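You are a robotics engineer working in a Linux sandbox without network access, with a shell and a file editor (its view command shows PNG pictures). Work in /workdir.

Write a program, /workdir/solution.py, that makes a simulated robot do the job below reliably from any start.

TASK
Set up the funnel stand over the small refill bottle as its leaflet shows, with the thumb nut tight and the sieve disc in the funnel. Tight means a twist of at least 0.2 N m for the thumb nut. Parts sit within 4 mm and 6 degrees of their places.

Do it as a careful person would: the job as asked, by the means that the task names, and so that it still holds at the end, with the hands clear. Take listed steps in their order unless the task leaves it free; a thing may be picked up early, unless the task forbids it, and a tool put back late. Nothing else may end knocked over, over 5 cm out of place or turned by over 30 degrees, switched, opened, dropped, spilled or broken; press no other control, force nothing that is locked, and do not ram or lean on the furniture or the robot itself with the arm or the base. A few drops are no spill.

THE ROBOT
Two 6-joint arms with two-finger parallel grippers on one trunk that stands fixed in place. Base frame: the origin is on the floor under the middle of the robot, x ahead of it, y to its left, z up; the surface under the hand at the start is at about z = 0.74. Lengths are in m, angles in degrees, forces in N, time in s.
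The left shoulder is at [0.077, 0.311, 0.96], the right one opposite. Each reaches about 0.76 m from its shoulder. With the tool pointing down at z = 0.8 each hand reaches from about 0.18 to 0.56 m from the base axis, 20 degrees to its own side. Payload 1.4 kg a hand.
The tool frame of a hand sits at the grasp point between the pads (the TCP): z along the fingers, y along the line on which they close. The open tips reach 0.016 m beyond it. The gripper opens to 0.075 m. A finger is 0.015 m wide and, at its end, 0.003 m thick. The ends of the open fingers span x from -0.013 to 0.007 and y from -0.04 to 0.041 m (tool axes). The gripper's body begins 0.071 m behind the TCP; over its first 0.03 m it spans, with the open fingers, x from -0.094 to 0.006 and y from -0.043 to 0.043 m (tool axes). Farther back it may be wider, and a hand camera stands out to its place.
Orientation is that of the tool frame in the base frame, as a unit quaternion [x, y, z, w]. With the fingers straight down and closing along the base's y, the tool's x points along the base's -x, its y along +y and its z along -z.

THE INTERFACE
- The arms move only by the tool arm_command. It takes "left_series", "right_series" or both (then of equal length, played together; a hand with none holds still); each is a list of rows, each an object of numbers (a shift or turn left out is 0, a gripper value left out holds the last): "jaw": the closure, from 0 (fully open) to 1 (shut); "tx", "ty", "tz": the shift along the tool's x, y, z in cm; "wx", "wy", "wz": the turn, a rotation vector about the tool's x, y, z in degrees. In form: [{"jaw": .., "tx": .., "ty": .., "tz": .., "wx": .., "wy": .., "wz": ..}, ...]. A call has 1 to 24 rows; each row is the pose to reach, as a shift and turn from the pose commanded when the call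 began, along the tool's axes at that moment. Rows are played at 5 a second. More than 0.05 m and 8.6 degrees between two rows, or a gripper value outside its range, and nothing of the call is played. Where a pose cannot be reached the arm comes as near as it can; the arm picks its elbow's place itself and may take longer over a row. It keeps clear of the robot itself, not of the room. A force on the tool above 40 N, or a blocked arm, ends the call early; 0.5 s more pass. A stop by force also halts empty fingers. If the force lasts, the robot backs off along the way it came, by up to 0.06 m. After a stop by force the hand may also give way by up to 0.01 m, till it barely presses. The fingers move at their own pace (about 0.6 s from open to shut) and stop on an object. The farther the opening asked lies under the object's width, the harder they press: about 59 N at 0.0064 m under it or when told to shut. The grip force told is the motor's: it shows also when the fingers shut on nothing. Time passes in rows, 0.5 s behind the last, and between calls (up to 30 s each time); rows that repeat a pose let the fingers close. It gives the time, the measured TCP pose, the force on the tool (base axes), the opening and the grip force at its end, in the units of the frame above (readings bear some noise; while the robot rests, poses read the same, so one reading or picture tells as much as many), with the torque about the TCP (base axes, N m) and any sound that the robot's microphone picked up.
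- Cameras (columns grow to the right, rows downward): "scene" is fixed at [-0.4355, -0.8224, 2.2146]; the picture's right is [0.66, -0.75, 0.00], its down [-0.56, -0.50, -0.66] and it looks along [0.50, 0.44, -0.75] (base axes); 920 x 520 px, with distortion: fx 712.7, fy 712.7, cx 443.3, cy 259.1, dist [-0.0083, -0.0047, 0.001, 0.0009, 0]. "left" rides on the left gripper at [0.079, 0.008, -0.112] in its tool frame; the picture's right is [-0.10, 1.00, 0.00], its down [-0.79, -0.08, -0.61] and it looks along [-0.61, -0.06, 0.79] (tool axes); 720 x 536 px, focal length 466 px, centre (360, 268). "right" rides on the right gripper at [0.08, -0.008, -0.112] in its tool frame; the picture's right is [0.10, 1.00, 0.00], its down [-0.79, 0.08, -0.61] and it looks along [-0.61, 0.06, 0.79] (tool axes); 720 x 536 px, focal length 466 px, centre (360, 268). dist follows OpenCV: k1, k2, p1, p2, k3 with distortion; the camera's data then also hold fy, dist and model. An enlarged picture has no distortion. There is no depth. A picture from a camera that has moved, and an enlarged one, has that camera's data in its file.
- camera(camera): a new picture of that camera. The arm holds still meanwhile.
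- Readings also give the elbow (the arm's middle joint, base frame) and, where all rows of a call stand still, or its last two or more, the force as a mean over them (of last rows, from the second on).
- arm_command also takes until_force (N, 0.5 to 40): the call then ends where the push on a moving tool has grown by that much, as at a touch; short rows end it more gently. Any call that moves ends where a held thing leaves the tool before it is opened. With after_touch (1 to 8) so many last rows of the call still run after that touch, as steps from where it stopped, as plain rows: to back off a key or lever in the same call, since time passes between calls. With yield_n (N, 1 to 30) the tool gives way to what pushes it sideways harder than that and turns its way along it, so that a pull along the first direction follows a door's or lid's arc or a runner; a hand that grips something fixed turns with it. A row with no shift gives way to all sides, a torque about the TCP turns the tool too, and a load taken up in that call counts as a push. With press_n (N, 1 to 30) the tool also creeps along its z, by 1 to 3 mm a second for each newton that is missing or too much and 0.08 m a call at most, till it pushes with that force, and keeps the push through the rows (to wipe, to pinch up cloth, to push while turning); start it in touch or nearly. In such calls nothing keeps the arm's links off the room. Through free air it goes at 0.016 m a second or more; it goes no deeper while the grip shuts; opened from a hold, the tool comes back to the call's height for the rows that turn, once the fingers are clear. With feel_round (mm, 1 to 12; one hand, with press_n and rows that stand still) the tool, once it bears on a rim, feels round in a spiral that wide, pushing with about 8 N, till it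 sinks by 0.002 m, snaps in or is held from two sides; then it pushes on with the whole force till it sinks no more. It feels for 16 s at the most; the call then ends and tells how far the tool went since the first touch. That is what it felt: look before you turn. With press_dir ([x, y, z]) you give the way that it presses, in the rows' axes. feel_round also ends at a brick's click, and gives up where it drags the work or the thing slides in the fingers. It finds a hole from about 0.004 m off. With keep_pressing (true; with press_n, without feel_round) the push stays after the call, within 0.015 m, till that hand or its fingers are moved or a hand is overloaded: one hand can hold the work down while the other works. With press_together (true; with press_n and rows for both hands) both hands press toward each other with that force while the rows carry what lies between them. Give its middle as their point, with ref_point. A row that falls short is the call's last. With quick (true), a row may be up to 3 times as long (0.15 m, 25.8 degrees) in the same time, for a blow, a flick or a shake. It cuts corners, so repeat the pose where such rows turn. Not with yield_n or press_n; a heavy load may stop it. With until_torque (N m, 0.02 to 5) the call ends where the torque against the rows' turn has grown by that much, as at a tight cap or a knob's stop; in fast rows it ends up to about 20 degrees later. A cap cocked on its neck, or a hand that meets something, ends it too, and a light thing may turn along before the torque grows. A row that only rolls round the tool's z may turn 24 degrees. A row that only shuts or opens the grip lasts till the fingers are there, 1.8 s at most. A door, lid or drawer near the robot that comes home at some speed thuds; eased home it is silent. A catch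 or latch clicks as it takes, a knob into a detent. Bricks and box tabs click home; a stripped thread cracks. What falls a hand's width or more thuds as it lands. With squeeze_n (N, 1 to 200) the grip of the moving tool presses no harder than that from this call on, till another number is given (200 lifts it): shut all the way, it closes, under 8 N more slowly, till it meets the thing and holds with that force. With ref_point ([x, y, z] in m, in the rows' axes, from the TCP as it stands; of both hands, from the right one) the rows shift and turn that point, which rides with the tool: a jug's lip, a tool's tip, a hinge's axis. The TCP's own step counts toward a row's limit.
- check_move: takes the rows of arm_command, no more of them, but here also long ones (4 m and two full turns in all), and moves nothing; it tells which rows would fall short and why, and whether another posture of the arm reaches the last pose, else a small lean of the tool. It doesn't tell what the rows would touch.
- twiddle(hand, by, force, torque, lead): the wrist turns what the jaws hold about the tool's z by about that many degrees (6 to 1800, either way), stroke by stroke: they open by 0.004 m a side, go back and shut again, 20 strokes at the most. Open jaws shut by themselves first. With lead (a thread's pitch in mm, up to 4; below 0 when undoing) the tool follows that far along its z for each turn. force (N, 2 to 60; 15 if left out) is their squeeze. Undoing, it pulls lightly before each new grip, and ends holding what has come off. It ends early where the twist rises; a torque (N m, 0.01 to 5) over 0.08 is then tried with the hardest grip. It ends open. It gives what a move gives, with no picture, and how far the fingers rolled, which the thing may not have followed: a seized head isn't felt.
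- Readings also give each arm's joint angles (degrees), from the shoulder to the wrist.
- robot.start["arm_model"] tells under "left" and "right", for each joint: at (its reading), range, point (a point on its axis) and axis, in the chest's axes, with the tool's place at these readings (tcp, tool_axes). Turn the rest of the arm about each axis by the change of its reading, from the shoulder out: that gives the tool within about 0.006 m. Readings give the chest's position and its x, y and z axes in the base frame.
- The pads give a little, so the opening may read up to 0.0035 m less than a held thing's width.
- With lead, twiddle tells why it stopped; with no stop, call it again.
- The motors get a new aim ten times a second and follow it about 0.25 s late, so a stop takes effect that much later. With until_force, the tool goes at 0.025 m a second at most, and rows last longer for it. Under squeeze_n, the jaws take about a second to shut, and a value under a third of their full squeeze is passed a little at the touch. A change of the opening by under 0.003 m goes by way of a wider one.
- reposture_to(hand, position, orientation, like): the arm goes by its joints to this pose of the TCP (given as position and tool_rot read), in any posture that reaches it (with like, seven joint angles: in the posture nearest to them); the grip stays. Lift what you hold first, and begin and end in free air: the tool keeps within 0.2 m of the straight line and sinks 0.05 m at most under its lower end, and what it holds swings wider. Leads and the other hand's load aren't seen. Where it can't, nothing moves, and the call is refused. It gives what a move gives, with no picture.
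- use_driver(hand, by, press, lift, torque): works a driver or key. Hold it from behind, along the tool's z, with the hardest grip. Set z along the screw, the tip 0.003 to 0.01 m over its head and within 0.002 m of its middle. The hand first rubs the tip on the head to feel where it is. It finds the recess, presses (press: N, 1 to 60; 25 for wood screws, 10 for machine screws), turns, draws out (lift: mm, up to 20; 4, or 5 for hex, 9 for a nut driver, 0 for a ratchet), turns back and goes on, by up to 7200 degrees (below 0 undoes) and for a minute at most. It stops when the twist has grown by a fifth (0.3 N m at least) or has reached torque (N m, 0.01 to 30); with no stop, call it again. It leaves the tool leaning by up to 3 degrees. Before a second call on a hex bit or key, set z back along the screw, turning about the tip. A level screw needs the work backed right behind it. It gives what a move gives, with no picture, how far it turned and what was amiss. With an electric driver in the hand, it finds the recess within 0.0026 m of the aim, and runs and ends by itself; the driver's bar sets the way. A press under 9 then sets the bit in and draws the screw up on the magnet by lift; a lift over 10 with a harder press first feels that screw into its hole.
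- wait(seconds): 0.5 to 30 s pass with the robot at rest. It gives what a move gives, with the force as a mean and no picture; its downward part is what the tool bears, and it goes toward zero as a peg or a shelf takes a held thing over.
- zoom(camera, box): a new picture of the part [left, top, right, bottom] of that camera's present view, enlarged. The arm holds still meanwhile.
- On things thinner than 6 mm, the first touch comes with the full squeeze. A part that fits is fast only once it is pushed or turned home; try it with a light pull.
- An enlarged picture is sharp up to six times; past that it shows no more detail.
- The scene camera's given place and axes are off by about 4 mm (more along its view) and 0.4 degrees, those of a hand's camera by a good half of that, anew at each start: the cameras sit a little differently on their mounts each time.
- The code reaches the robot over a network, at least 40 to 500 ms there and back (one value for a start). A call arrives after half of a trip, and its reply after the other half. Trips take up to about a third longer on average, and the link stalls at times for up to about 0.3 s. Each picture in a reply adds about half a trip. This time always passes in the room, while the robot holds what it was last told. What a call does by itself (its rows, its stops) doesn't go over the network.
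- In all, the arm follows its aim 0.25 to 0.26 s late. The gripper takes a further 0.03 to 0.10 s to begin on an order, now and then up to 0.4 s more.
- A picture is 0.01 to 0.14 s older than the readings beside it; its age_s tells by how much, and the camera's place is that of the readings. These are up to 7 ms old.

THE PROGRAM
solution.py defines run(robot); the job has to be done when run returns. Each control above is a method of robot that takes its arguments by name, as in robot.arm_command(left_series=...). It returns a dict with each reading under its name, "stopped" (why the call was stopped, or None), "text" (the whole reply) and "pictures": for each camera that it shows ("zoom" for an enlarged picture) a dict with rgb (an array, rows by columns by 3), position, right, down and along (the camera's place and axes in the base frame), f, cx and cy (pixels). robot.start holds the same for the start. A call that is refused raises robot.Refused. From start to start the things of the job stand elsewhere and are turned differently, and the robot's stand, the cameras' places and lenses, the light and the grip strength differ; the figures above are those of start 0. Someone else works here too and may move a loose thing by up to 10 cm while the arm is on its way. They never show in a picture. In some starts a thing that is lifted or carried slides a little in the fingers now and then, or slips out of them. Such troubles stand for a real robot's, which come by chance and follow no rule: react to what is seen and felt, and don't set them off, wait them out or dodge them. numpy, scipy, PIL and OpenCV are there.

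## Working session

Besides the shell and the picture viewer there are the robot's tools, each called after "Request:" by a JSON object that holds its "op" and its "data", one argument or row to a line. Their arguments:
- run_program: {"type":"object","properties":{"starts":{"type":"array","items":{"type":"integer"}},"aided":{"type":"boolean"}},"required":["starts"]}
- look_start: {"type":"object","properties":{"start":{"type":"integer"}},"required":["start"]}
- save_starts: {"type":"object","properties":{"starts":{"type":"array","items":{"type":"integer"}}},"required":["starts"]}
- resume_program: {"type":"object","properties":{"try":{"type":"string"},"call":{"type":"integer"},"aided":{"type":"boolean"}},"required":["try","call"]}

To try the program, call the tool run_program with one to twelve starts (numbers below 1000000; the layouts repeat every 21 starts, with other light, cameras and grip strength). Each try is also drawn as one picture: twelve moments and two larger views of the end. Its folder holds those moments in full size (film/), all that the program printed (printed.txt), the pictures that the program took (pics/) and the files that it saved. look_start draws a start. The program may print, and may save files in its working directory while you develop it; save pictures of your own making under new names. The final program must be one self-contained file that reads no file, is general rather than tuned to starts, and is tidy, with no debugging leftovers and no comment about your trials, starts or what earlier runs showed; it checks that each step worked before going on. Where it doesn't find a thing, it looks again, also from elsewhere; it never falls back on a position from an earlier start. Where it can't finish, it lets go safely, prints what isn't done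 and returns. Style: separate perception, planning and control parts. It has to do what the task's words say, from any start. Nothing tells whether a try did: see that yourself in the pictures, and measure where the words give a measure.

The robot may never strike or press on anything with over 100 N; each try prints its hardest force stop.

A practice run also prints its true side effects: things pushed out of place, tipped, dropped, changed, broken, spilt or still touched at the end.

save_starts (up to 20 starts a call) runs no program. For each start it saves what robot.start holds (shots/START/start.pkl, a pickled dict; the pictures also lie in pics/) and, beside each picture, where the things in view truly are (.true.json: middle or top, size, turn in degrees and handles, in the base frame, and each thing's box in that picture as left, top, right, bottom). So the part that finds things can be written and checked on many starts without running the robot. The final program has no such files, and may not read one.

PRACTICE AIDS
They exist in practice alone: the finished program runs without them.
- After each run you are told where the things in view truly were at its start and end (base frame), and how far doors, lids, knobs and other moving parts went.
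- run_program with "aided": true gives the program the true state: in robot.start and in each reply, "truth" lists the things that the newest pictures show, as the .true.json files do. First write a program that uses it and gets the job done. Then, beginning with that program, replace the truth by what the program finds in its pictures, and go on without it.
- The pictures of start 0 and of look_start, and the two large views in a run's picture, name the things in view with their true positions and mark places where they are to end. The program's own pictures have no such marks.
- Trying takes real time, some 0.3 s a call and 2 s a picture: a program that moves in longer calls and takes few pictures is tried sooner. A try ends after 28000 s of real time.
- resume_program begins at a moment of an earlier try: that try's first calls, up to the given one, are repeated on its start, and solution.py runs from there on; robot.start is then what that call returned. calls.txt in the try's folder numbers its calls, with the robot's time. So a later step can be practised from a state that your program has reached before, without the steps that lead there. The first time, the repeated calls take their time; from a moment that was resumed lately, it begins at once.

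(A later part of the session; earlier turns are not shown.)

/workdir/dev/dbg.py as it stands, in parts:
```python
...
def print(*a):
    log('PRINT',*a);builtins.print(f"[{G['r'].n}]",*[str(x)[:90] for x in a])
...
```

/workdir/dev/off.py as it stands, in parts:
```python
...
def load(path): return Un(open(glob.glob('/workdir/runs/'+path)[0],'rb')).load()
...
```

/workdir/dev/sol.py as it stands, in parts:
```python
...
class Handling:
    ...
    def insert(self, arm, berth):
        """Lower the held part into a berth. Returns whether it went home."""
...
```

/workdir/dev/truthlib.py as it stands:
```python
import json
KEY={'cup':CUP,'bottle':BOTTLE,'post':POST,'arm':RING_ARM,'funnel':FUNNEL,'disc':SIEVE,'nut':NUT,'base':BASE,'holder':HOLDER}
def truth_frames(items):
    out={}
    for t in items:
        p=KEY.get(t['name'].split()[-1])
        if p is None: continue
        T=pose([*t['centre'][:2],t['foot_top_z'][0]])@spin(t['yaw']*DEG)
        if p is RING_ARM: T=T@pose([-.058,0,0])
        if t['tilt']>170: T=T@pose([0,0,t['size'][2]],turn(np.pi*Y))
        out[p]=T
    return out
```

```bash
cd /workdir; cat dev/src/70_handling.py
```

```text
# ======================================================================================
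# Control: looking around, taking parts and putting them down
# ======================================================================================

MOST_SKEW = 1.3 * DEG       # of the ring arm, which has play on the post; the ring moves 1.7 mm with each degree
POST_PLAY = 2.2 * DEG       # how far the post turns in its socket, to spring back when it is let go


class Handling:
    def __init__(self, robot):
        self.rig = Rig(robot.start)
        self.arms = {side: Arm(robot, self.rig, side) for side in SIDES}
        self.place = Workplace(robot, self.rig, self.arms)
        self.unexplored, self.rng = UNEXPLORED, np.random.default_rng(0)

    def space(self, arm, width=None, load=True, but=()):
        partner = self.arms[other(arm.side)]
        obstacles = obstacles_in(self.place, *but) + self.unexplored + arm_obstacles(self.rig, partner.side, partner.tool)
        return Space(self.rig, arm.side, obstacles, arm.width if width is None else width, arm.load if load else None)

    def go(self, arm, tool, width=None):
        """Take an arm through free air; the partner makes room if need be."""
        for _ in range(2):
            space = self.space(arm, max(arm.width, width or 0))
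            for wanted in (0.03, 0.015, 0.006):
                route = space.route(arm.tool, tool, wanted)
                if route is not None:
                    return arm.travel(route, width)
            partner = self.arms[other(arm.side)]
            route = self.space(partner).route(partner.tool, self.resting(partner), 0.015)
            if route is not None and not partner.load:
                partner.travel(route)
        raise Setback(f"there is no free way for the {arm.side} arm")

    def resting(self, arm):
        return self.rig.links(arm.side, RESTING_JOINTS[arm.side])[2]

    def rest(self, *arms):
        for arm in arms or self.arms.values():
            if norm(gap(self.resting(arm), arm.tool)[:3]) > 0.03:
                self.go(arm, self.resting(arm))

    def looks(self, plan):
        """Views from pairs of hand and tool pose, as far as these can be reached."""
        for side, tool in plan:
            self.rest(self.arms[other(side)])
            if self.space(self.arms[side]).route(self.arms[side].tool, tool, 0.015) is not None:
                with suppress(Setback):
                    self.go(self.arms[side], tool, 0)
                yield self.place.view(side)

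    def looks_at(self, point, count):
        """Views of a point from above, up to count with each free hand, the nearer one first."""
        arms = sorted((arm for arm in self.arms.values() if not arm.load), key=lambda arm: -point[1] * SIDES[arm.side])
        return self.looks((arm.side, tool) for arm in arms for tool in circling_looks(self.space(arm), point, count))

    def survey(self):
        """Look over the table, correct the readings by the base, and find the things in what was seen."""
        self.rest()
        views = [self.place.view("scene")]
        plan = searching_looks([self.space(arm) for arm in self.arms.values()], None, 12, self.rng)
        views += self.looks(sorted(plan[:8], key=lambda look: look[0]))
        sighted = [view for view in views if self.place.sight_base(view)]
        if not sighted and not any(self.place.sight_base(view) for view in self.looks(plan[8:])):
            raise Setback("the stand's base was not found")
        for side in reversed(SIDES):
            self.rest(self.arms[other(side)])
            plan = circling_looks(self.space(self.arms[side]), self.rig.base[:3, 3] + 0.02 * Z, 7)
            good = 0
            for view in self.looks((side, tool) for tool in plan):
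                views.append(view)
                good += self.place.sight_base(view)
                if good == 4:
                    break
            if good < 2:
                raise Setback(f"the {side} camera did not show the base well")
        views = [self.place.corrected(view) for view in views]
        for part in self.place.missing:
            self.place.find(part, views)
        self.rest()
        self.unexplored = []

    def search(self, focus):
        """Look for the missing things from above, from one place after the other."""
        self.rest()
        self.unexplored = UNEXPLORED
        try:
            views = [self.place.view("scene")]
            spaces = [self.space(arm) for arm in self.arms.values() if not arm.load]
            for view in self.looks(searching_looks(spaces, focus, 10, self.rng)):
                views.append(view)
                for part in self.place.missing:
                    if self.place.find(part, views, fallen=bool(part.grips)):
                        views += self.inspect(part)
                if not self.place.missing:
                    return self.place.audit(views)
        finally:
            self.unexplored = []
        raise Setback("not found: " + ", ".join(part.name for part in self.place.missing))

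    def inspect(self, part):
        """Make sure of a thing by a look from nearby, with a free hand. Returns the views that it went by."""
        for view in self.looks_at(carry(self.place.loose[part], part.shape.middle), 2):
            if Outline(part.shape, self.place.loose[part], view, self.place.screens(part)).share > 0.5:
                self.place.examine(part, view)
                return [view]
        return []

    def watch(self, arm, point):
        """Bring a hand's camera to where it sees what the other hand does at a point."""
        space, partner = self.space(arm), self.arms[other(arm.side)]
        for tool in watching_looks(space, arm.tool, point, partner.tool, obstacles_in(self.place))[:5]:
            route = space.route(arm.tool, tool)
            if route is not None:
                return arm.travel(route)

    def side_views(self, arm, point):
        """Enlarged views of a point from the partner hand and the scene camera, as far as they show it."""
        return list(filter(None, (self.place.zoom(camera, point, 0.15) for camera in (other(arm.side), "scene"))))

    def approach(self, arm, part, transfer):
        """Bring the open hand near a part, looking until two views agree on its pose. Returns that pose."""
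        place, frame = self.place, transfer.start
        self.rest(self.arms[other(arm.side)])
        self.go(arm, frame @ transfer.hold @ BACK_OFF, transfer.grip.opening * MM)
        for looks in range(5):
            view = place.view(arm.side)
            place.examine(part, view)
            if not looks:
                place.review(view, frame[:3, 3], part)
            if part not in place.loose or not part.near(place.loose[part], transfer.start, 20, 12):
                break
            before, frame = frame, part.nearest(place.loose[part], transfer.start)
            if looks and part.near(frame, before, 3, 3):
                return frame
            tools = frame @ transfer.hold @ pose(np.outer([0, 0.02, 0.04], -Z))
            if np.isinf(self.space(arm, but=[part]).strain(tools)).any():
                raise Setback(f"there is no room to grip the {part.name}")
            arm.line(tools[-1], 0.01)
        raise Setback(f"the {part.name} is not where it was")

    def grasp(self, part, transfer):
        """Go to a part, see where it is now and grip it. Returns the arm."""
        arm, grip = self.arms[transfer.side], transfer.grip
        frame = self.approach(arm, part, transfer)
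        tool = frame @ transfer.hold
        try:
            for back in (0.02, 0):
                arm.line(tool @ pose(-back * Z), 0.01)
            arm.settle(tool)
            arm.grip(0, part.squeeze)
            if not grip.fits(arm.width):
                raise Setback(f"the fingers did not close well on the {part.name}")
        except Setback:
            self.let_go(arm, grip)
            raise
        arm.take(part, grip, replace(self.place.whereabouts(part), frame=frame))
        del self.place.loose[part]
        return arm

    def lift(self, arm):
        """Raise the part in a hand until it is seen to be well clear of where it was."""
        origin = arm.load.origin
        for _ in range(3):
            missing = origin.hover - height_over(arm, origin.frame) * MM
            if missing > 0.008:
                arm.line(shifted(arm.tool, missing * Z))
                self.place.check_load(arm)

    def move(self, part, transfer):
        """Take a part and leave it in the transfer's berth. A nut that is on its stud is not lifted, but only turned."""
        arm, stud = self.grasp(part, transfer), self.place.berth(STAND_SEATS[NUT])
        if part is NUT and NUT.near(arm.held, stud.frame, THREAD_START + 4, 10):
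            self.leave(arm, replace(stud, frame=NUT.nearest(stud.frame, arm.held)))
        else:
            self.lift(arm)
            self.put(arm, [transfer.berth])

    def let_go(self, arm, grip):
        """Take the strain off the hand, open it and draw it back."""
        arm.load = None
        arm.follow([arm.tool])
        arm.grip(grip.opening * MM)
        arm.line(plan_retreat(self.space(arm), arm.tool))

    def set_down(self, arm):
        """For a part that has no berth to go to: lower it until it touches, and let go."""
        height = carry(arm.held, part_balls(arm.load.part)[:, :3])[:, 2].min() - TABLE
        grip = arm.load.grip
        arm.follow(straight(arm.tool, shifted(arm.tool, -height * Z), 0.01), until_force=10)
        self.let_go(arm, grip)

    def hover(self, arm, berths):
        """Bring the held part over the easiest of the berths and measure where it is in relation to that."""
        place, part = self.place, arm.load.part
        for _ in range(4):
            space = Space(self.rig, arm.side, obstacles_in(place), arm.load.grip.opening * MM)
            berth = plan_putting(space, arm.tool, arm.load, place.current(berths))
            if berth is None:
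                raise Setback(f"the {part.name} cannot be put there as it is held")
            berths, receiver, above = [berth], berth.seat.receiver, shifted(berth.frame, berth.hover * Z)
            self.go(arm, above @ inv(arm.load.frame))
            arm.settle(above @ inv(arm.load.frame), 3 * MM, 2)
            point = shifted(above, -berth.seat.spare / 3 * MM * Z)[:3, 3]
            if receiver:
                self.watch(self.arms[other(arm.side)], point)
            witnesses = self.side_views(arm, point)
            view = place.check_load(arm, witnesses)
            if receiver:
                frame, doubt = place.gauge(part, arm.held, receiver, [view, *witnesses])
                if np.isinf(doubt):
                    place.find_receiver(receiver, [view, place.view(other(arm.side)), place.view("scene")])
                    continue
                arm.load.frame = inv(arm.tool) @ frame
            if part.near(arm.held, above, 12, 6):
                return berth
        raise Setback(f"the {part.name} could not be lined up with its place")

    def insert(self, arm, berth):
        """Lower the held part into a berth. Returns whether it went home."""
        part, entry = arm.load.part, berth.seat.entry
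        if part is POST and entry:
            mouth = shifted(berth.frame, entry * MM * Z)
            enter_by_corner(arm, mouth, easiest_corner(self.space(arm, load=False), mouth, arm.load))
        else:
            narrows = berth.seat.narrows
            descend(arm, berth.frame, [*np.arange(entry + 5, narrows + 20, -15), *narrows + np.array([14, 10, 7, 4, 2])])
        if berth.seat.stroke:
            return sink(arm, berth.frame, 8, 3)
        return sink(arm, berth.frame, 0, np.clip(entry / 2, 2.2, 4) if entry else 8)

    def put(self, arm, berths):
        """Leave the held part in one of the berths."""
        for _ in range(3):
            berth = self.hover(arm, berths)
            if self.insert(arm, berth):
                return self.leave(arm, berth)
            arm.follow([arm.tool])
            arm.line(shifted(berth.frame, berth.hover * Z) @ inv(arm.load.frame), 0.01)
        raise Setback(f"the {arm.load.part.name} would not go into its place")

    def leave(self, arm, berth):
        """Let go of a part that is in its berth, the nut after screwing it down, and see that it is there."""
        part, grip, tight = arm.load.part, arm.load.grip, True
        try:
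            if berth.seat.stroke:
                self.rest(self.arms[other(arm.side)])
                ends = stroke_ends(self.space(arm, 0.04, False), berth.frame, arm.load)
                tight = Screwing(arm, self.place, berth.frame, *ends).drive()
        finally:
            self.place.loose[part] = berth.frame
            self.let_go(arm, grip)
        view = self.place.view(arm.side)
        if berth.seat is STAND_SEATS[part]:
            self.confirm(arm, part, berth, view, tight)
        else:
            self.place.examine(part, view)

    def confirm(self, arm, part, berth, view, tight):
        """Count a part as mounted if the cameras show it in its place on the stand."""
        point = berth.frame[:3, 3] + 0.01 * Z
        if berth.seat.stroke:
            self.watch(self.arms[other(arm.side)], point)
        frame, doubt = self.place.gauge(part, berth.frame, berth.seat.receiver, [view, *self.side_views(arm, point)], belief(3, 3))
        del self.place.loose[part]
        if np.isinf(doubt):
            raise Setback(f"the {part.name} does not show in its place")
        if not tight or not part.near(frame, berth.frame, *berth.seat.limits):
            self.place.loose[part] = frame
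            raise Setback(f"the {part.name} does not sit right")
        self.place.mounted.append(part)

    def ring_pose(self):
        """The mounted ring arm's pose in relation to the base, by a look from above."""
        home = self.place.things[RING_ARM]
        for view in self.looks_at(carry(home, [0.06, 0, -0.06]), 3):
            frame, doubt = self.place.gauge(RING_ARM, home, BASE, [view], belief(3, [2, 2, 5]))
            if np.isfinite(doubt) and Outline(RING_ARM.shape, frame, view, self.place.screens(RING_ARM)).share > 0.6:
                return frame
        raise Setback("the ring arm does not show well from above")

    def align_ring(self):
        """Returns whether the ring is over the bottle. If not, its arm is turned back, and the nut is due again."""
        place, home, frame = self.place, self.place.things[RING_ARM], self.ring_pose()
        skew = gap(frame, home)[5]
        if abs(skew) < MOST_SKEW:
            return True
        transfer = plan_transfer(self.rig, RING_ARM, Berth(frame), [Berth(home)], [], obstacles_in(place, RING_ARM), 0)
        if transfer is None:
            raise Setback("there is no way to turn the ring arm straight")
        place.unmount(RING_ARM, frame)
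        try:
            arm = self.grasp(RING_ARM, transfer)
            place.unmount(NUT)
            try:
                twist(arm, home[:3, 3], -skew - np.sign(skew) * POST_PLAY)
            finally:
                place.loose[RING_ARM] = home
                self.let_go(arm, transfer.grip)
        finally:
            place.loose.pop(RING_ARM, None)
            place.mounted.append(RING_ARM)
        return False

    def check_stand(self):
        """Look the stand over from two sides. Returns the parts that show neither in their places nor elsewhere."""
        views = list(self.looks_at(carry(self.rig.base, [0, 0, 0.12]), 1))
        self.rest()
        return self.place.audit([*views, self.place.view("scene")])
```

```bash
cd /workdir; sed -n 140,230p dev/src/40_workplace.py; cat dev/src/80_job.py; cat dev/src/32_finding.py
```

```text
                elif not part.near(frame, home, 12, 12):
                    self.unmount(part, frame)
        return unseen

    def review(self, view, point, but):
        """Bring up to date what lies around a point, since anything may have been moved."""
        for part, frame in list(self.loose.items()):
            if part not in (LEAFLET, but) and norm(frame[:2, 3] - point[:2]) < 0.25:
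                screens = self.screens(part)
                found = fit(part.shape, frame, [view], ON_TABLE, screens, 0.012)
                if found.score > 0.6 and found.share > 0.25 and has_colour(part, found.frame, view, screens):
                    continue
                if not self.find(part, [view], within=0.14) and found.share > 0.7 and found.score < 0.4:
                    del self.loose[part]

    def measure(self, part, view):
        """Improve a loose part's pose by a close view. Returns whether the view shows it about there."""
        screens = self.screens(part)
        fits = [fit(part.shape, self.loose[part], [view], prior, screens, 0.01) for prior in (ON_TABLE, ANYHOW)]
        found = fits[int(fits[1].score > fits[0].score + 0.06)]
        if part.reversible:
            ended = pivoted(found.frame, carry(found.frame, part.shape.middle), np.pi * found.frame[:3, 0])
            ended = fit(part.shape, ended, [view], ON_TABLE, screens, 0.005)
            found = ended if ended.evidence > 1.1 * abs(found.evidence) and ended.score > found.score - 0.03 else found
        if found.share < 0.2 or found.score < (0.52 if has_colour(part, found.frame, view, screens) else 0.67):
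            return False
        sightings = [(found.frame, trust(part, view, found))]
        supports = [(berth.frame, belief([3, 3, 2], [1.5, 1.5, 5])) for berth in self.berths(part)]
        supports += [(nearest_rest(part, found.frame), belief([20, 20, 2], [0.7, 0.7, 20])), (found.frame, ANYHOW)]
        support = next(pair for pair in supports if discord(part, *pair, sightings) < 30)
        self.loose[part] = fused(part, *support, sightings)[0]
        return True

    def examine(self, part, view):
        """Measure a loose part wherever a close view shows it; if it does not, the part is forgotten."""
        if part in self.loose and self.measure(part, view):
            return
        if part in HOLDER_SEATS:
            self.find(HOLDER, [view])
        if not (self.find(part, [view]) and self.measure(part, view)):
            self.loose.pop(part, None)

    def check_load(self, arm, witnesses=()):
        """Measure with a hand's own camera how its part sits in the fingers, where it may have slid or swung.

        Witnesses are views from the side. They choose between poses that look alike from the hand.
        """
        view, part, axes, screens = self.view(arm.side), arm.load.part, arm.tool[:3, :3], self.screens()
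        pads = carry(arm.tool, arm.load.grip.depth * MM * Z)

        def best_of(guesses):
            best, most = None, -np.inf
            for guess in guesses:
                own = fit(part.shape, guess, [view], belief([5, 1, 5], [1.5, 5, 1.5], axes), screens, 0.015)
                fits = [own, *(fit(part.shape, own.frame, [side], belief(4, 1), screens, 0.01) for side in witnesses)]
                evidence, length = np.sum([(found.evidence, found.length) for found in fits], 0)
                if evidence > most + 0.06 * length:
                    best, most = (guess, own), evidence
            return best

        play = carry(arm.held, part.shape.faces.reshape(-1, 3))[:, 2].max() - pads[2]
        guess, found = best_of(shifted(arm.held, -slip * Z) for slip in np.arange(0, max(play, MM), 0.012))
        if found.score < (0.68 if witnesses else 0.45):
            guess, found = best_of(pivoted(guess, pads, axes[:, 1] * swing * DEG) for swing in SWINGS)
        if found.score > 0.52:
            sightings = [(found.frame, trust(part, view, found))]
            arm.load.frame = inv(arm.tool) @ fused(part, guess, belief([3, 0.7, 3], [1, 2.5, 1], axes), sightings)[0]
        return view

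    def gauge(self, part, expected, receiver, views, prior=belief(4, 2)):
        """Where a part is in relation to the one that receives it, and the largest uncertainty of its place.

        Both are fitted in the same views, so that the cameras' errors cancel.
        """
        home, sightings = self.things[receiver], []
        for view in views:
            reach = 0.016 if view.camera == "scene" else 0.008
            anchor = fit(receiver.shape, home, [view], belief(4, 0.5),
                         self.screens(receiver, part) + [(part.shape, expected)], reach)
            drift = receiver.nearest(anchor.frame, home) @ inv(home)
            screens = [(shape, drift @ frame) for shape, frame in self.screens(part)]
            found = fit(part.shape, drift @ expected, [view], prior, screens, 0.008)
            if min(anchor.score, found.score) > 0.48 and min(anchor.share, found.share) > 0.1:
                anchored = seen_at(trust(receiver, view, anchor), home[:3, 3] - expected[:3, 3]) + belief(4, 0.5)
                sightings.append((inv(drift) @ found.frame, loosened(trust(part, view, found), anchored)))
        sightings = agreeing(part, expected, prior, sightings)
        frame, information = fused(part, expected, prior, sightings)
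        return frame, np.sqrt(np.linalg.eigvalsh(inv(information)[:3, :3]).max()) if sightings else np.inf


# ======================================================================================
# The job
# ======================================================================================

MOST_MOVES, MOST_SETBACKS, MOST_ALIGNMENTS = 70, 14, 3


class Job:
    def __init__(self, robot):
        self.handling = Handling(robot)
        self.place, self.arms = self.handling.place, self.handling.arms.values()
        self.last_place, self.sought = None, set()
        self.setbacks, self.alignments, self.straight, self.checked = 0, 0, False, False

    @property
    def undone(self):
        return [part for part in STAND_SEATS if part not in self.place.mounted]

    def park_loads(self):
        for arm in self.arms:
            if arm.load:
                self.handling.put(arm, [*sum(parking(self.place, arm.load.part), []), arm.load.origin])

    def release_loads(self):
        for arm in self.arms:
            if arm.load:
                self.handling.set_down(arm)

    def mount(self, part):
        """Move a part onto the stand, or a step of the way; or else move aside what hinders that."""
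        part, transfer = plan_step(self.place, part, 0.4 * np.clip(self.setbacks - 1, 0, 8))
        self.last_place = self.place.loose[part][:3, 3]
        if transfer is None:
            del self.place.loose[part]
            raise Setback(f"there is no way to take the {part.name}")
        self.handling.move(part, transfer)

    def move(self):
        """Do the next thing that brings the job on."""
        missing = set(self.place.missing)
        self.sought &= missing
        if self.handling.unexplored:
            self.handling.survey()
        elif not self.undone:
            for part in self.handling.check_stand():
                print(f"The {part.name} does not show in its place.")
            self.checked = not self.undone
        elif missing - self.sought or self.undone[0] in missing:
            self.sought = missing
            self.handling.search(self.last_place)
        elif any(arm.load for arm in self.arms):
            self.park_loads()
        elif self.undone[0] is FUNNEL and not self.straight and self.alignments < MOST_ALIGNMENTS:
            self.alignments += 1
            self.straight = self.handling.align_ring()
        else:
            self.mount(self.undone[0])

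    def attempt(self, step):
        try:
            step()
        except Exception as trouble:
            print(f"Setback: {trouble}.")
            self.setbacks += 1

    def do(self):
        for _ in range(MOST_MOVES):
            left = len(self.undone)
            if self.checked or self.setbacks == MOST_SETBACKS:
                break
            self.attempt(self.move)
            if len(self.undone) < left:
                self.setbacks = 0
        for step in (self.park_loads, self.park_loads, self.release_loads, self.handling.rest):
            self.attempt(step)


def run(robot):
    job = Job(robot)
    job.do()
    if job.undone:
        print("Not in place: " + ", ".join(part.name for part in job.undone) + ".")
    else:
        print("The funnel stand is set up.")


# ======================================================================================
# Perception: finding things on the table by colour and form
# ======================================================================================

def table_grid(step, far=0.74):
    x, y = np.meshgrid(np.arange(0.17, far, step), np.arange(-0.68, 0.5, step))
    return np.dstack([x, y, np.full(x.shape, TABLE)])


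WORK_AREA = table_grid(0.04).reshape(-1, 3)
ON_TABLE = belief([10, 10, 3], [1, 1, 8])
ANYHOW = belief(12, 10)
# How much higher a part may lie that has fallen on or against another thing, and how it may be tipped.
PERCHES = (0, 0.02)
TIPPINGS = np.vstack([0 * X, turn(np.outer(np.arange(6) * 60 * DEG, Z)) @ X * 22 * DEG])


def table_colour(view, screens):
    """The logarithm of the table's colour; None if the view shows too little of it."""
    points = table_grid(0.012, 0.64).reshape(-1, 3)
    points = points[view.shows(points, screens)]
    if len(points) < 60:
        return None
    colours = np.log(sample(view.soft, view.pixels(points)[None])[0])
    return np.median(colours[colours.sum(1) >= np.median(colours.sum(1))], 0)


def colour_map(view, colour, points, screens):
    """Which points of a grid show a colour. The table is the reference, so the light does not matter."""
    if view.table_colour is None:
        return np.zeros(points.shape[:2], np.float32)
    red, green, blue = np.moveaxis(np.log(sample(view.soft, view.pixels(points))) - view.table_colour, -1, 0)
    mask = cv2.inRange(np.dstack([red - green, blue - green, (red + green + blue) / 3]), *zip(*colour)) > 0
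    mask[mask] = view.shows(points[mask], screens)
    return mask.astype(np.float32)


def shadow(shape, frame, eye, centre, step, half):
    """The part of a level grid around centre that a shape covers, as seen from eye."""
    rays = shape.facing(carry(inv(frame), eye))[0] @ frame[:3, :3].T
    corners = (eye - centre + rays * (centre[2] - eye[2]) / rays[..., 2:])[..., :2] / step + half
    image = np.zeros((2 * half + 1, 2 * half + 1), np.uint8)
    for quad in (corners * 16).astype(np.int32):
        cv2.fillConvexPoly(image, quad, 1, shift=4)
    return image.astype(np.float32)


def suspects(part, view, screens, level):
    """Resting poses at a level over the table where a view has the part's colour in its form, with their likeness."""
    patch = part.patch or part.shape
    step = patch.radius / 16
    rise = carry(part.lying(part.rests[0], np.pi)[0], patch.middle)[2] - TABLE
    grid = table_grid(step, 0.9 if part is LEAFLET else 0.76) + (rise + level) * Z
    mask = colour_map(view, part.colour, grid, screens)
    blobs = cv2.GaussianBlur(mask, (0, 0), 7) - cv2.GaussianBlur(mask, (0, 0), 14)
    peaks = np.argwhere((blobs == cv2.dilate(blobs, np.ones((21, 21)))) & (blobs > 0.04))
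    mask, found = np.pad(mask, 38), []
    for row, column in sorted(peaks, key=lambda peak: -blobs[tuple(peak)])[:5]:
        window, centre = mask[row:row + 77, column:column + 77], grid[row, column]
        for rest in part.rests:
            frames = shifted(part.lying(rest, 10 * DEG), centre - (TABLE + rise) * Z)
            matches = np.array([cv2.matchTemplate(window, shadow(patch, frame, view.eye, centre, step, 24),
                                                  cv2.TM_CCOEFF_NORMED) for frame in frames])
            for _ in range(min(2, len(frames))):
                i, y, x = np.unravel_index(matches.argmax(), matches.shape)
                found.append((matches[i, y, x], shifted(frames[i], np.array([x - 14, y - 14, 0]) * step)))
                matches[np.arange(i - 6, i + 7) % len(frames)] = -1
    return [(likeness, frame) for likeness, frame in found if likeness > 0.4]


def has_colour(part, frame, view, screens):
    """Whether a view shows the part's colour where the part would be."""
    patch, eye = part.patch or part.shape, carry(inv(frame), view.eye)
    faces, normals = patch.facing(eye)
    if not len(faces):
        return True
    points, areas = carry(frame, eye + faces.mean(1)), -dot(normals, unit(faces.mean(1)))
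    areas = areas * view.shows(points, screens)
    maps = [colour_map(view, colour, points[None], screens)[0] for colour in (part.colour, part.shade) if colour]
    return np.max(maps, 0) @ areas >= 0.25 * areas.sum()


def usualness(part, frame):
    """1 for a pose that is tilted as the part's first way of resting is, and less for others."""
    return 1 if abs(angle_between(frame[:3, 2], Z) - abs(part.rests[0][0]) * DEG) < 20 * DEG else 0.85


def nearest_rest(part, frame):
    """The pose on the table that is most like this one."""
    tilt = angle_between(frame[:3, 2], Z)
    rest, height = min(part.rests, key=lambda rest: abs(abs(rest[0]) * DEG - tilt))
    righting = turn(unit(np.cross(Z, frame[:3, 2])) * (abs(rest) * DEG - tilt))
    return pose([*frame[:2, 3], TABLE + height * MM], righting @ frame[:3, :3])


def is_free(part, frame, others):
    """Whether none of the other things is there."""
    middle = carry(frame, part.shape.middle)
    return all(Obstacle(thing.bulk, place).distance(middle) > 0 for thing, place in others.items())


def likely_poses(part, views, others, prior, levels=(0,), tippings=TIPPINGS[:1]):
    """The few distinct poses, starting from suspects at these levels, at which the part fits one of the views best."""
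    screens = [(thing.shape, frame) for thing, frame in others.items()]
    ranked = [(likeness * usualness(part, frame), frame, view) for view in views for level in levels
              for likeness, frame in suspects(part, view, screens, level) if is_free(part, frame, others)]
    fits, frames = [], []
    for _, frame, view in sorted(ranked, key=lambda suspect: -suspect[0])[:24 // len(levels)]:
        middle = carry(frame, part.shape.middle)
        for tipping in tippings @ along(view.eye, middle)[:3, :3].T:
            fits.append(fit(part.shape, pivoted(frame, middle, tipping), [view], prior, screens, 0.008))
    for found in sorted(fits, key=lambda found: -found.evidence):
        if found.score > 0.5 and not any(part.near(found.frame, frame, 12, 10) for frame in frames):
            frames.append(found.frame)
    return frames[:3]


def weigh(part, frame, views, screens, prior):
    """How much the views speak for a part being about at a pose, and the pose that they then agree on."""
    fits = {view: fit(part.shape, frame, [view], prior, screens, 0.015, (0.005,)) for view in views
            if Outline(part.shape, frame, view, screens, 20).share > 0.25}
    for view, found in fits.items():
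        found.score *= 1 if has_colour(part, found.frame, view, screens) else 0.5
    evidence, length, share = np.reshape([(f.evidence, f.length, f.share) for f in fits.values()], (-1, 3)).sum(0)
    if evidence <= 0.11 * length or share <= 0.4:
        return 0, None
    sightings = [(found.frame, loosened(trust(part, view, found), astray(view, frame)))
                 for view, found in fits.items() if found.score > 0.55]
    return evidence * usualness(part, frame), fused(part, frame, prior / 4, sightings)[0]


def locate(part, views, others, guesses=(), prior=ON_TABLE, fallen=False):
    """Where a part is, going by all these views; None if they do not show it.

    It may be on the table or at one of the guesses, and if it has fallen, also on or against other things.
    """
    screens = [(thing.shape, frame) for thing, frame in others.items()]
    frames = [*likely_poses(part, views, others, prior), *guesses]
    verdicts = [weigh(part, frame, views, screens, prior) for frame in frames]
    if fallen:
        for frame in likely_poses(part, views, others, ANYHOW, PERCHES, TIPPINGS):
            evidence, frame = weigh(part, frame, views, screens, 4 * ANYHOW)
            verdicts.append((0.9 * evidence, frame))
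    return max(verdicts, key=lambda verdict: verdict[0], default=(0, None))[1]
```

```bash
cd /workdir; cat dev/off.py; cat tmp/v3.py; cat dev/dbg.py; head -c 3500 runs/036_start101/log.txt
```

```text
import sys,glob,pickle,json,time
sys.path.insert(0,'/workdir/dev')
from sol import *
import sol
from vis import *
exec(open('/workdir/dev/truthlib.py').read())
np.set_printoptions(precision=1,suppress=True,linewidth=200)
U=np.array([1e3,1e3,1e3,1/DEG,1/DEG,1/DEG]);PARTS={p.name:p for p in THINGS}
class Un(pickle.Unpickler):
    def persistent_load(s,k): return None if k=='R' else PARTS[k[1:]] if k[0]=='P' else getattr(sol,k[1:])
def load(path): return Un(open(glob.glob('/workdir/runs/'+path)[0],'rb')).load()
def pic(run,name):
    d=json.load(open(f'/workdir/runs/{run}/pics/{name}.json'));d['rgb']=cv2.imread(f'/workdir/runs/{run}/pics/{name}.png')[:,:,::-1].copy();return d
def pics_by_call(run):
    calls=[int(l.split()[0]) for l in open(f'/workdir/runs/{run}/calls.txt') if l.split()[-1] in('camera','zoom')]
    names=[f.split('/')[-1][:-4] for f in sorted(glob.glob(f'/workdir/runs/{run}/pics/*.png'),key=lambda f:int(f.split('/')[-1].split('_')[0]))][3:]
    return dict(zip(calls,names))
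def overlay(view,items,screens=()):
    im=np.ascontiguousarray(view.rgb[:,:,::-1])
    for (sh,T),col in zip(items,[(0,255,0),(255,0,255),(255,255,0),(0,255,255)]*5):
        for p in Outline(sh,T,view,list(screens)).pixels: cv2.circle(im,(int(p[0]*8),int(p[1]*8)),7,col,-1,cv2.LINE_AA,3)
    return im
import sys;sys.path.insert(0,'/workdir/dev')
from off import *
def views_of(run):
    rig,vs,truth=load(run+'/views.pkl');out=[]
    for d in vs:
        v=View.__new__(View);vars(v).update(d);v.soft=cv2.GaussianBlur(v.rgb.astype(np.float32)+12,(0,0),0.8)
        w=Workplace.__new__(Workplace);w.rig=rig;out.append(w.corrected(v))
    return rig,out,truth
if __name__=='__main__':
    rig,views,truth=views_of('032_start3');h,v=load('032_start3/job83.pkl') 
    h0,_=load(sorted(glob.glob('runs/032_start3/job*'),key=lambda f:int(f.split('job')[1][:-4]))[1][5:])
    others=h0.place.others(SIEVE);screens=[(t.shape,f) for t,f in others.items()]
    bad=h0.place.loose[SIEVE];good=pose([.508,-.342,.74]);ims=[]
    for i,vw in enumerate(views):
        print(i,vw.camera,[(round(l,2),(f[:2,3]*1e3).round().tolist()) for l,f in sorted(suspects(SIEVE,vw,screens),key=lambda s:-s[0])[:4]],end=' ')
        for fr in(bad,good):
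            if Outline(SIEVE.shape,fr,vw,screens,20).share>.25:
                f=fit(SIEVE.shape,fr,[vw],ON_TABLE,screens,.015,(.005,));print('BG'[fr is good],f'{f.score:.2f} {f.length:.0f}',has_colour(SIEVE,f.frame,vw,screens),end=' ')
                if fr is bad: ims.append(overlay(vw,[(SIEVE.shape,f.frame)],screens))
        print()
    mosaic(ims[:6],3,(600,446),'/workdir/tmp/a.png')


# ---------------------------------------------------------------- development only
import pickle,time,json,os,traceback,builtins
np.set_printoptions(precision=1,suppress=True,linewidth=220)
U=np.array([1e3,1e3,1e3,1/DEG,1/DEG,1/DEG]);G={}
def log(*a):
    with open('log.txt','a') as f: builtins.print(f"[{G['r'].n} {G['r'].t:.0f}s]",*a,file=f)
def print(*a):
    log('PRINT',*a);builtins.print(f"[{G['r'].n}]",*[str(x)[:90] for x in a])
T0,CAP=time.time(),3600
class Capped(BaseException): pass
class Spy:
    def __init__(s,robot): s.r=robot;s.start=robot.start;s.Refused=robot.Refused;s.n=0;s.t=0;s.last=robot.start;s.truth={};s.seen={}
    def __getattr__(s,k):
        def f(**kw):
            if time.time()-T0>CAP or s.n>1100: raise Capped()
            r=getattr(s.r,k)(**kw);s.n+=1;s.last=r;s.t=r.get('time',s.t)
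            for t in r.get('truth',[]):
                key=t['name'].split()[-1];old=s.truth.get(key);s.truth[key]=t;s.seen[key]=s.n
                held=[a.load.part.name.split()[-1] for a in G['h'].arms.values() if a.load] if 'h' in G else []
                if old and key not in held and key not in G.get('busy',()) and norm(np.subtract(old['centre'],t['centre']))>.003: log('   MOVED',key,old['centre'],'->',t['centre'],'tilt',t['tilt'],'yaw',old['yaw'],t['yaw'])
            if k=='arm_command':
                sd='left' if 'left_series' in kw else 'right';rows=kw[sd+'_series']
                with open('raw.txt','a') as f: builtins.print(s.n,sd,len(rows),{a:round(b,2) for a,b in rows[-1].items()},{a:b for a,b in kw.items() if 'series' not in a},r[sd+'_position'],r[sd+'_joint angles'],r[sd+'_ft_force'],r[sd+'_wrist_torque'],[l for l in r['text'].split('\n') if not l.startswith(('left_','right_','chest','time'))],file=f)
            odd=[l for l in r['text'].split('\n') if l.strip() and not l.startswith(('left_','right_','chest','time')) and 'allow a turn' not in l]
            if odd and k in('arm_command','wait'): log('   TEXT',[o[:150] for o in odd])
            return r
        return f
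    def tr(s,p):
        n=p.name.split()[-1];t=s.truth.get(n);return f"T{'' if s.seen.get(n,0)>s.n-4 else '(old)'}:{t['centre']} y{t['yaw']} t{t['tilt']}" if t else ''
NPIC=[0]
def draw(view,items,tag='',screens=()):
    im=np.ascontiguousarray(view.rgb[:,:,::-1])
    for (sh,T),col in zip(items,[(0,255,0),(255,0,255),(255,255,0),(0,255,255)]*5):
        for p in Outline(sh,T,view,[s for s in list(screens)+items if s[0] is not sh]).pixels: cv2.circle(im,(int(p[0]*8),int(p[1]*8)),7,col,-1,cv2.LINE_AA,3)
    NPIC[0]+=1;cv2.putText(im,f'{NPIC[0]} {tag}',(3,18),0,0.6,(0,0,255),2);cv2.imwrite(f'd{NPIC[0]:03d}.jpg',im);return f'd{NPIC[0]}'
FITS=[];_fit=fit
def fit(shape,guess,views,*a,**k):
    f=_fit(shape,guess,views,*a,**k);FITS.append((shape,views[0],f));del FITS[:-40];return f
def wrap(owner,name,before=None,after=None):
    old=owner[name] if isinstance(owner,dict) else getattr(owner,name)
    def new(*a,**k):
        st=before(*a) if before else None;r=old(*a,**k)
        try:
            if after: after(st,r,*a)
        except Exception: log('DBGERR',traceback.format_exc()[-300:])
        return r
    owner.__setitem__(name,new) if isinstance(owner,dict) else setattr(owner,name,new)
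def sf(f): return f'{f.score:.2f}/{f.share:.2f}'
def rel(p,T,ref):
    e=gap(p.nearest(T,ref),ref);R=ref[:3,:3];return np.r_[R.T@e[:3],R.T@e[3:]]*U
def a_exam(old,r,w,p,v):
    T=w.loose.get(p);fs=[f for sh,_,f in FITS[-2-p.reversible:]];G['busy']=G.get('busy',())
    log(' examine',p.name,*map(sf,fs),'NONE' if T is None else ('at',(T[:3,3]*1e3).round().tolist(),'tilt',round(angle_between(T[:3,2],Z)/DEG),'d',(gap(p.nearest(T,old),old)*U).round(1).tolist()),G['r'].tr(p),draw(v,[(p.shape,fs[0].frame if T is None else T)],'exam '+p.name,w.screens()))
wrap(Workplace,'examine',lambda w,p,v:w.loose.get(p),a_exam)
def a_rev(old,r,w,v,*a):
    for p,T in old.items():
        if p not in w.loose: log('  review LOST',p.name,draw(v,[(p.shape,T)],'lost',w.screens()))
        elif not p.near(w.loose[p],T,8,6): log('  review moved',p.name,gap(p.nearest(w.loose[p],T),T)*U,G['r'].tr(p),draw(v,[(p.shape,w.loose[p])],'moved',w.screens()))
wrap(Workplace,'review',lambda w,*a:dict(w.loose),a_rev)
def b_load(w,a,*x): FITS.clear();return a.load.frame
def a_load(old,v,w,a,*x): (G.get('screw') and FITS[-1][2].score>.7) or log(' load',' '.join(('|' if u is v else '')+'%.0f'%(f.score*100) for _,u,f in FITS),gap(a.load.frame,old)*U,'w',round(a.width*1e3,1),draw(v,[(a.load.part.shape,a.held)],'load'))
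wrap(Workplace,'check_load',b_load,a_load)
def a_gauge(_,r,w,p,exp,rec,views,*a):
    for (_,v,an),(_,_,f) in zip(FITS[::2],FITS[1::2]):
        home=w.things[rec];drift=rec.nearest(an.frame,home)@inv(home)
        log('    ',v.camera,sf(an),sf(f),rel(p,inv(drift)@f.frame,exp),draw(v,[(p.shape,f.frame),(rec.shape,an.frame)],v.camera+' '+p.name))
    log(' gauge',p.name,rel(p,r[0],exp),'sd %.1f'%(r[1]*1e3),G['r'].tr(p))
wrap(Workplace,'gauge',lambda *a:FITS.clear(),a_gauge)
def a_find(old,r,w,p,views,*a):
    if len(views)>5 and not os.path.exists('views.pkl'):
        with open('views.pkl','wb') as f: Pk(f).dump((w.rig,[{k:x for k,x in vars(v).items() if k not in('soft','screens')} for v in views],G['r'].truth))
    if len(views)>1 and G['r'].n>60:
        with open(f"find_{G.get('mv')}_{p.name.split()[-1]}.pkl",'wb') as f: Pk(f).dump((w.rig,[{k:x for k,x in vars(v).items() if k not in('soft','screens')} for v in views],G['r'].truth,w.others(p)))
    if len(views)>1: log('  find',p.name,len(views),r and (w.loose[p][:3,3]*1e3).round(),r and round(angle_between(w.loose[p][:3,2],Z)/DEG),G['r'].tr(p))
wrap(Workplace,'find',None,a_find)
wrap(Workplace,'sight_base',None,lambda _,r,w,v:log('  base',v.camera,r,sf(FITS[-1][2]) if FITS else ''))
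def b_take(h,p,t):
    G['part']=p.name.split()[-1];log('TAKE',p.name,t.side,p.grips.index(t.grip),'lean',round(np.arcsin(-(t.start@t.hold)[2,0])/DEG),'cost %.1f'%t.cost,'->',t.berth.seat.receiver.name if t.berth.seat.receiver else (t.berth.frame[:3,3].round(2),round(angle_between(t.berth.frame[:3,2],Z)/DEG)))
wrap(Handling,'move',b_take)
def a_carry(_,r,a,frames,**k):
    if 'berth' in G and a.load: log('     carry',len(frames),rel(a.load.part,a.held,G['berth'].frame),'M %.2f'%a.torque[2],'w %.1f'%(a.width*1e3),r or '')
wrap(Arm,'carry',None,a_carry)
wrap(globals(),'descend',None,lambda _,r,a,f,hs:log('     descended',rel(a.load.part,a.held,shifted(f,hs[-1]*MM*Z)),'lead',a.lead*U))
wrap(Handling,'insert',lambda h,a,b:G.update(berth=b),lambda _,r,*a:log(' insert',r))
wrap(Screwing,'drive',lambda s:G.update(screw=1) or log(' screw',round(s.first/DEG),round(s.last/DEG)),lambda _,r,*a:G.pop('screw') and log(' screwed',r))
def a_stroke(nm):
    def f(a0,r,s):
        t=G['r'].truth
        log('     ',nm,r,round((a0-s.angle)/DEG),'axis',(s.axis[:3,3]*1e3).round(1),'hand',rel(NUT,s.arm.tool@inv(s.taken),s.axis)[:3],'grip',((s.taken[:3,3]-s.hold[:3,3])*1e3).round(1),'M %.2f'%s.arm.torque[2],'w %.1f'%(s.arm.width*1e3),*(['N',t['nut']['centre'][2],t['nut']['yaw'],'A',t['arm']['yaw'],t['arm']['tilt'],'P',t['post']['yaw']] if 'nut' in t else []))
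    return f
for nm in('run_down','tighten'): wrap(Screwing,nm,lambda s:s.angle,a_stroke(nm))
wrap(Handling,'ring_pose',None,lambda _,r,h:log(' ring',gap(r,h.place.things[RING_ARM])*U,G['r'].tr(RING_ARM),G['r'].tr(POST)))
wrap(Handling,'align_ring',lambda h:G.update(part='arm'))
wrap(globals(),'twist',lambda a,p,an:a.tool,lambda t,r,a,p,an:log(' twist',round(an/DEG,1),gap(a.tool,t)*U,'M',a.torque[2],G['r'].tr(RING_ARM),G['r'].tr(POST),G['r'].tr(NUT)))
wrap(Workplace,'audit',lambda w,v:(FITS.clear(),list(w.mounted))[1],lambda m,r,w,v:log(' audit',len(v),[p.name for p in r],[p.name for p in m if p not in w.mounted],[sf(f) for _,_,f in FITS][:21]))
wrap(globals(),'agreeing',None,lambda _,r,p,g,pr,s:len(r)<len(s) and log('     dropped',[i for i,x in enumerate(s) if not any(x is y for y in r)],'of',len(s)))
JOINTS=[]
wrap(Arm,'send',lambda a,c,*x,**k:[a.reading,a.command,*c],lambda c,r,a,*x,**k:JOINTS.append((G['r'].n,a.side,bool(a.load),r,np.array(c),a.reading)))
def b_attempt(job,step):
    def traced():
        try: step()
        except Setback: raise
        except Exception as e: log(traceback.format_exc()[-900:]);print('BUG',repr(e)[:100]);raise Capped()
    return traced
_attempt=Job.attempt;Job.attempt=lambda job,step:_attempt(job,b_attempt(job,step))
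def b_grip(a,w,*x):
    if w==0 and not a.load: G['pre']=a.tool;G['busy']=[G['part'],'arm' if G['part']=='nut' else '']
def a_grip(_,r,a,w,*x):
    if w==0 and not a.load and not G.get('screw'): log(' grip w %.1f'%(a.width*1e3),'miss',G.get('miss'),'shift',gap(a.tool,G['pre'])*U)
wrap(Arm,'grip',b_grip,a_grip)
wrap(Arm,'settle',None,lambda _,r,a,goal,*x:G.update(miss=(goal[:3,:3].T@-a.miss(goal)[:3]*1e3).round(1)))
PARTS={p.name:p for p in THINGS}
class Pk(pickle.Pickler):
    def persistent_id(s,o):
        if isinstance(o,Part): return 'P'+o.name
        if isinstance(o,Spy): return 'R'
        if isinstance(o,type) and globals().get(o.__name__) is o and o.__module__==Part.__module__: return 'C'+o.__name__
def save(job):
    cams=job.place.cameras;job.place.cameras=None
    with open(f"job{G['r'].n}.pkl",'wb') as f: Pk(f).dump((job.handling,{k:v for k,v in vars(job).items() if k not in('handling','place','arms')}))
    job.place.cameras=cams
def load(robot,path):
    class Un(pickle.Unpickler):
        def persistent_load(s,k): return robot if k=='R' else PARTS[k[1:]] if k[0]=='P' else globals()[k[1:]]
    return Un(open(path,'rb')).load()
def b_move(job):
    G['h']=job.handling;G['busy']=();G['mv']=G['r'].n;log('MOVE cpu %.0f'%time.process_time());save(job)
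wrap(Job,'move',b_move)
_run=run
def run(robot):
    G['r']=Spy(robot)
    try: _run(G['r'])
    except Capped: print('CAPPED')
    except Exception: print(traceback.format_exc()[-700:])
    pickle.dump(JOINTS,open('joints.pkl','wb'));log('cwd',os.getcwd())
    builtins.print('calls',G['r'].n,'time %.0f'%G['r'].t,'cpu %.0f'%time.process_time())
[0 0s] MOVE cpu 1
[27 84s]   base scene True 0.59/0.87
[27 84s]   base left False 0.37/0.61
[27 84s]   base left False 0.37/0.61
[27 84s]   base left False 0.73/0.93
[27 84s]   base left False 0.38/0.70
[27 84s]   base right False 0.74/1.00
[27 84s]   base right False 0.74/1.00
[27 84s]   base right False 0.74/1.00
[27 84s]   base right False 0.57/0.42
[30 94s]   base right False 0.70/0.98
[33 104s]   base right False 0.75/0.82
[36 114s]   base right False 0.79/0.98
[39 124s]   base right False 0.46/0.83
[42 136s]   base right False 0.74/1.00
[46 150s]   base right False 0.77/0.84
[50 167s]   base right False 0.77/0.95
[50 167s] PRINT Setback: the right camera did not show the base well.
[50 167s] MOVE cpu 8
[75 238s]   base scene True 0.59/0.83
[75 238s]   base left False 0.76/1.00
[75 238s]   base left False 0.76/1.00
[75 238s]   base left False 0.76/1.00
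[75 238s]   base right False 0.27/0.40
[75 238s]   base right False 0.27/0.40
[75 238s]   base right False 0.72/0.94
[75 238s]   base right False 0.39/0.64
[75 238s]   base right False 0.39/0.64
[78 248s]   base right False 0.71/1.00
[81 259s]   base right False 0.77/0.97
[84 267s]   base right False 0.74/0.79
[88 281s]   base right False 0.78/1.00
[91 292s]   base right False 0.45/0.93
[95 305s]   base right False 0.80/0.98
[97 310s]   base right False 0.74/1.00
[97 310s] PRINT Setback: the right camera did not show the base well.
[97 310s] MOVE cpu 15
[119 372s]   base scene False 0.70/0.79
[119 372s]   base left False 0.76/1.00
[119 372s]   base left False 0.38/0.63
[119 372s]   base left False 0.38/0.63
[119 372s]   base left False 0.38/0.63
[119 372s]   base left False 0.71/0.90
[119 372s]   base right False 0.71/0.90
[119 372s]   base right False 0.38/0.38
[119 372s]   base right False 0.38/0.38
[122 383s]   base left False 0.38/0.38
[126 398s]   base right False 0.38/0.38
[128 403s]   base right False 0.70/1.00
[131 412s]   base right False 0.70/1.00
[131 412s] PRINT Setback: the stand's base was not found.
[131 412s] MOVE cpu 19
[150 454s]   base scene True 0.59/0.77
[150 454s]   base left False 0.38/0.62
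[150 454s]   base left False 0.77/0.66
[150 454s]   base left False 0.77/0.66
[150 454s]   base left False 0.77/0.66
[150 454s]   base right False 0.72/1.00
[150 454s]   base right False 0.72/1.00
[150 454s]   base right False 0.72/1.00
[150 454s]   base right False 0.72/1.00
[152 460s]   base right False 0.72/1.00
[155 472s]   base right False 0.77/0.96
[158 480s]   base right False 0.76/0.80
[162 494s]   base right False 0.77/1.00
[165 505s]   base right False 0.79/0.72
[169 518s]   base right False 0.80/0.98
[171 523s]   base right False 0.74/1.00
[171 523s] PRINT Setback: the right camera did not show the base well.
[171 523s] MOVE cpu 25
[196 595s]   base scene True 0.60/0.79
[196 595s]   base left False 0.76/1.00
[196 595s]   base left False 0.76/1.00
[196 595s]   base left False 0.76/1.00
[196 595s]   base right False 0.29/0.43
[196 595s]   base right False 0.29/0.43
[196 595s]   base right False 0.75/0.85
[196 595s]   base right False 0.75/0.85
[196 595s]   base right False 0.75/0.85
[198 601s]   base right False 0.71/1.00
[201 612s]   base right False 0.77/0.97
[204 621s]   base right False 0.75/0.81
[208 634s]   base right False 0.78/0.99
[211 645s]   base right False 0.81/0.73
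[215 658s]   base right False 0.79/0.98
[218 667s]   base right False 0.67/0.82
[218 667s] PRINT Setback: the right camera did not show the base well.
[218 667s] MOVE cpu 31
[240 723s]   bas
```

```bash
cd /workdir; cat > tmp/b1.py <<'E'
import sys;sys.path.insert(0,'/workdir/dev')
from off import *
h,v=load('036_start101/job50.pkl')
B=h.rig.base;print(B[:3,3]*1e3,np.degrees(np.arctan2(B[1,0],B[0,0])),len(h.rig.sightings))
E
python tmp/b1.py; cat shots/17/pics/*scene.true.json | head -c 1500; echo; ls runs/036_start101 | head -30; sed -n 1,86p dev/src/52_looks.py
```

```text
[ 466.2 -104.3  740. ] 89.0868762875341 1
{"time_s": 0.0, "things": [{"name": "drip cup", "centre": [0.568, -0.39, 0.749], "size": [0.058, 0.058, 0.018], "yaw": 96.0, "tilt": 0, "foot_top_z": [0.74, 0.758], "box": [427, 156, 452, 179]}, {"name": "small refill bottle", "centre": [0.48, -0.235, 0.802], "size": [0.05, 0.05, 0.125], "yaw": -115.0, "tilt": 0, "foot_top_z": [0.74, 0.865], "box": [433, 184, 458, 239]}, {"name": "square post", "centre": [0.536, 0.114, 0.849], "size": [0.016, 0.016, 0.19], "yaw": -114.0, "tilt": 0, "foot_top_z": [0.754, 0.944], "box": [311, 292, 338, 352]}, {"name": "ring arm", "centre": [0.393, 0.234, 0.746], "size": [0.142, 0.068, 0.012], "yaw": -111.0, "tilt": 0, "foot_top_z": [0.74, 0.752], "box": [331, 413, 411, 475]}, {"name": "small orange funnel", "centre": [0.39, 0.265, 0.779], "size": [0.058, 0.058, 0.079], "yaw": 145.0, "tilt": 0, "foot_top_z": [0.74, 0.819], "box": [339, 434, 380, 474]}, {"name": "sieve disc", "centre": [0.297, -0.334, 0.755], "size": [0.05, 0.05, 0.03], "yaw": 57.0, "tilt": 0, "foot_top_z": [0.74, 0.77], "box": [532, 215, 557, 235]}, {"name": "thumb nut", "centre": [0.374, -0.054, 0.747], "size": [0.027, 0.027, 0.014], "yaw": -124.0, "tilt": 0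, "foot_top_z": [0.74, 0.754], "box": [449, 306, 464, 322]}]}
calls.txt
film
film.png
job0.pkl
job131.pkl
job171.pkl
job218.pkl
job262.pkl
job307.pkl
job353.pkl
job399.pkl
job446.pkl
job486.pkl
job50.pkl
job531.pkl
job567.pkl
job97.pkl
joints.pkl
log.txt
pics
printed.txt
raw.txt
solution.py


# ======================================================================================
# Planning: places to look from
# ======================================================================================

LOOKING_TURNS = np.array([tool_turn(yaw * DEG, lean * DEG) @ turn(roll * DEG * X)
                          for yaw in range(-180, 180, 20) for lean in (-40, -20, 0, 20, 40, 60) for roll in (-25, 0, 25)])


def vantages(space, targets, distances):
    """Reachable tool poses that have one of the targets in the clear part of the picture, and their strain."""
    lens = space.rig.lens(space.side)
    offsets = lens[:3, 3] + np.multiply.outer(distances, lens[:3, :3] @ unit(Z - 0.29 * Y))
    places = np.reshape(targets, (-1, 1, 1, 3)) - np.einsum("rij,dj->dri", LOOKING_TURNS, offsets)
    tools = pose(places, LOOKING_TURNS).reshape(-1, 4, 4)
    tools = tools[tools[:, 0, 3] > 0.16]
    strain = space.strain(tools)
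    return tools[strain < 2], strain[strain < 2]


def coverage(lenses, points):
    """How well each of many hand cameras would show each point: 0 to 1."""
    x, y, z = np.moveaxis(carry(inv(lenses), points), -1, 0)
    sight = lenses[:, None, :3, 3] - points
    distance = norm(sight, axis=-1)
    inside = (abs(x) < 0.68 * z) & (y > -0.5 * z) & (y < -0.06 * z)
    inside &= points[:, 2] + sight[..., 2] * (points[:, 0] - 0.21) / np.maximum(-sight[..., 0], 1e-3) > PLATFORM[3] * MM
    return inside * np.minimum(1, sight[..., 2] / distance / 0.7) * np.minimum(1, 0.5 / distance)


def in_sight(eyes, target, obstacles, spare=0.05):
    """Whether the lines from the eyes to the target are free, but for the last stretch."""
    lengths = norm(eyes - target, axis=-1)[:, None, None]
    points = target + unit(eyes - target)[:, None] * (spare + (lengths - spare) * np.linspace(0, 1, 24)[:, None])
    return np.min([obstacle.distance(points) for obstacle in obstacles], 0).min(-1) > 0.008


def searching_looks(spaces, focus, count, rng):
    """Hands and tool poses that between them show the whole table, and first what is around the focus, if any."""
    sides, postures, tools, strains, shown = [], [], [], [], []
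    for space in spaces:
        targets = [[x, y * SIDES[space.side], TABLE] for x in (0.3, 0.5) for y in (0, 0.2, 0.42)]
        poses, strain = vantages(space, targets + ([] if focus is None else [[*focus[:2], TABLE]]), [0.36, 0.46])
        sides += [space.side] * len(poses)
        postures.extend(space.rig.joints(space.side, poses))
        shown.extend(coverage(poses @ space.rig.lens(space.side), WORK_AREA))
        tools.extend(poses)
        strains.extend(strain)
    sides, postures, shown, costs = np.array(sides), np.array(postures), np.array(shown), 10 * np.array(strains)
    costs += rng.uniform(0, 10, len(costs))
    wanted = np.ones(len(WORK_AREA))
    if focus is not None:
        wanted = 0.3 + 4 * np.exp(-(norm(WORK_AREA[:, :2] - focus[:2], axis=1) / 0.2) ** 2)
    looks = []
    for _ in range(min(count, len(tools))):
        best = (shown @ wanted - costs).argmax()
        looks.append((str(sides[best]), tools[best]))
        wanted = wanted * (1 - 0.95 * shown[best]) ** 2
        costs = costs + 100 * (sides == sides[best]) * (effort(postures, postures[best]) < 0.15)
    return looks


def circling_looks(space, point, count):
    """Tool poses that look down on a point with the joints in ways that are as unlike as can be."""
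    tools, strain = vantages(space, [point], [0.28, 0.36, 0.44])
    tools = tools[(coverage(tools @ space.rig.lens(space.side), point[None])[:, 0] > 0.85) & (strain < 1)]
    postures, looks = space.rig.joints(space.side, tools), []
    novelty = 9 - effort(postures, RESTING_JOINTS[space.side])
    for _ in range(min(count, len(tools))):
        looks.append(tools[novelty.argmax()])
        novelty = np.minimum(novelty, norm((postures - postures[novelty.argmax()]) * [2, 1, 1, 1, 1, 0.6], axis=1))
    return looks


def watching_looks(space, tool, point, partner, blockers):
    """Tool poses, the best first, that see a point across the line of sight of the partner hand, and keep off it."""
    rig, side = space.rig, space.side
    room = Space(rig, side, space.obstacles + [Obstacle([drum(130, -60, 150)], pose(partner[:3, 3]))])
    tools, strain = vantages(room, [point], [0.3, 0.38, 0.46, 0.54, 0.62])
    sights = (tools @ rig.lens(side))[:, :3, 3] - point
    across = np.sin(angle_between(sights, (partner @ rig.lens(other(side)))[:3, 3] - point))
    costs = strain + 4 * (1 - across) + 4 * (unit(sights)[:, 2] - 0.45) ** 2 + norm(sights, axis=1)
    costs += 0.5 * effort(rig.joints(side, tools), rig.joints(side, tool))
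    free = in_sight(sights + point, point, blockers + [Obstacle(HAND_BULK, partner)])
    return tools[free][costs[free].argsort()]
```

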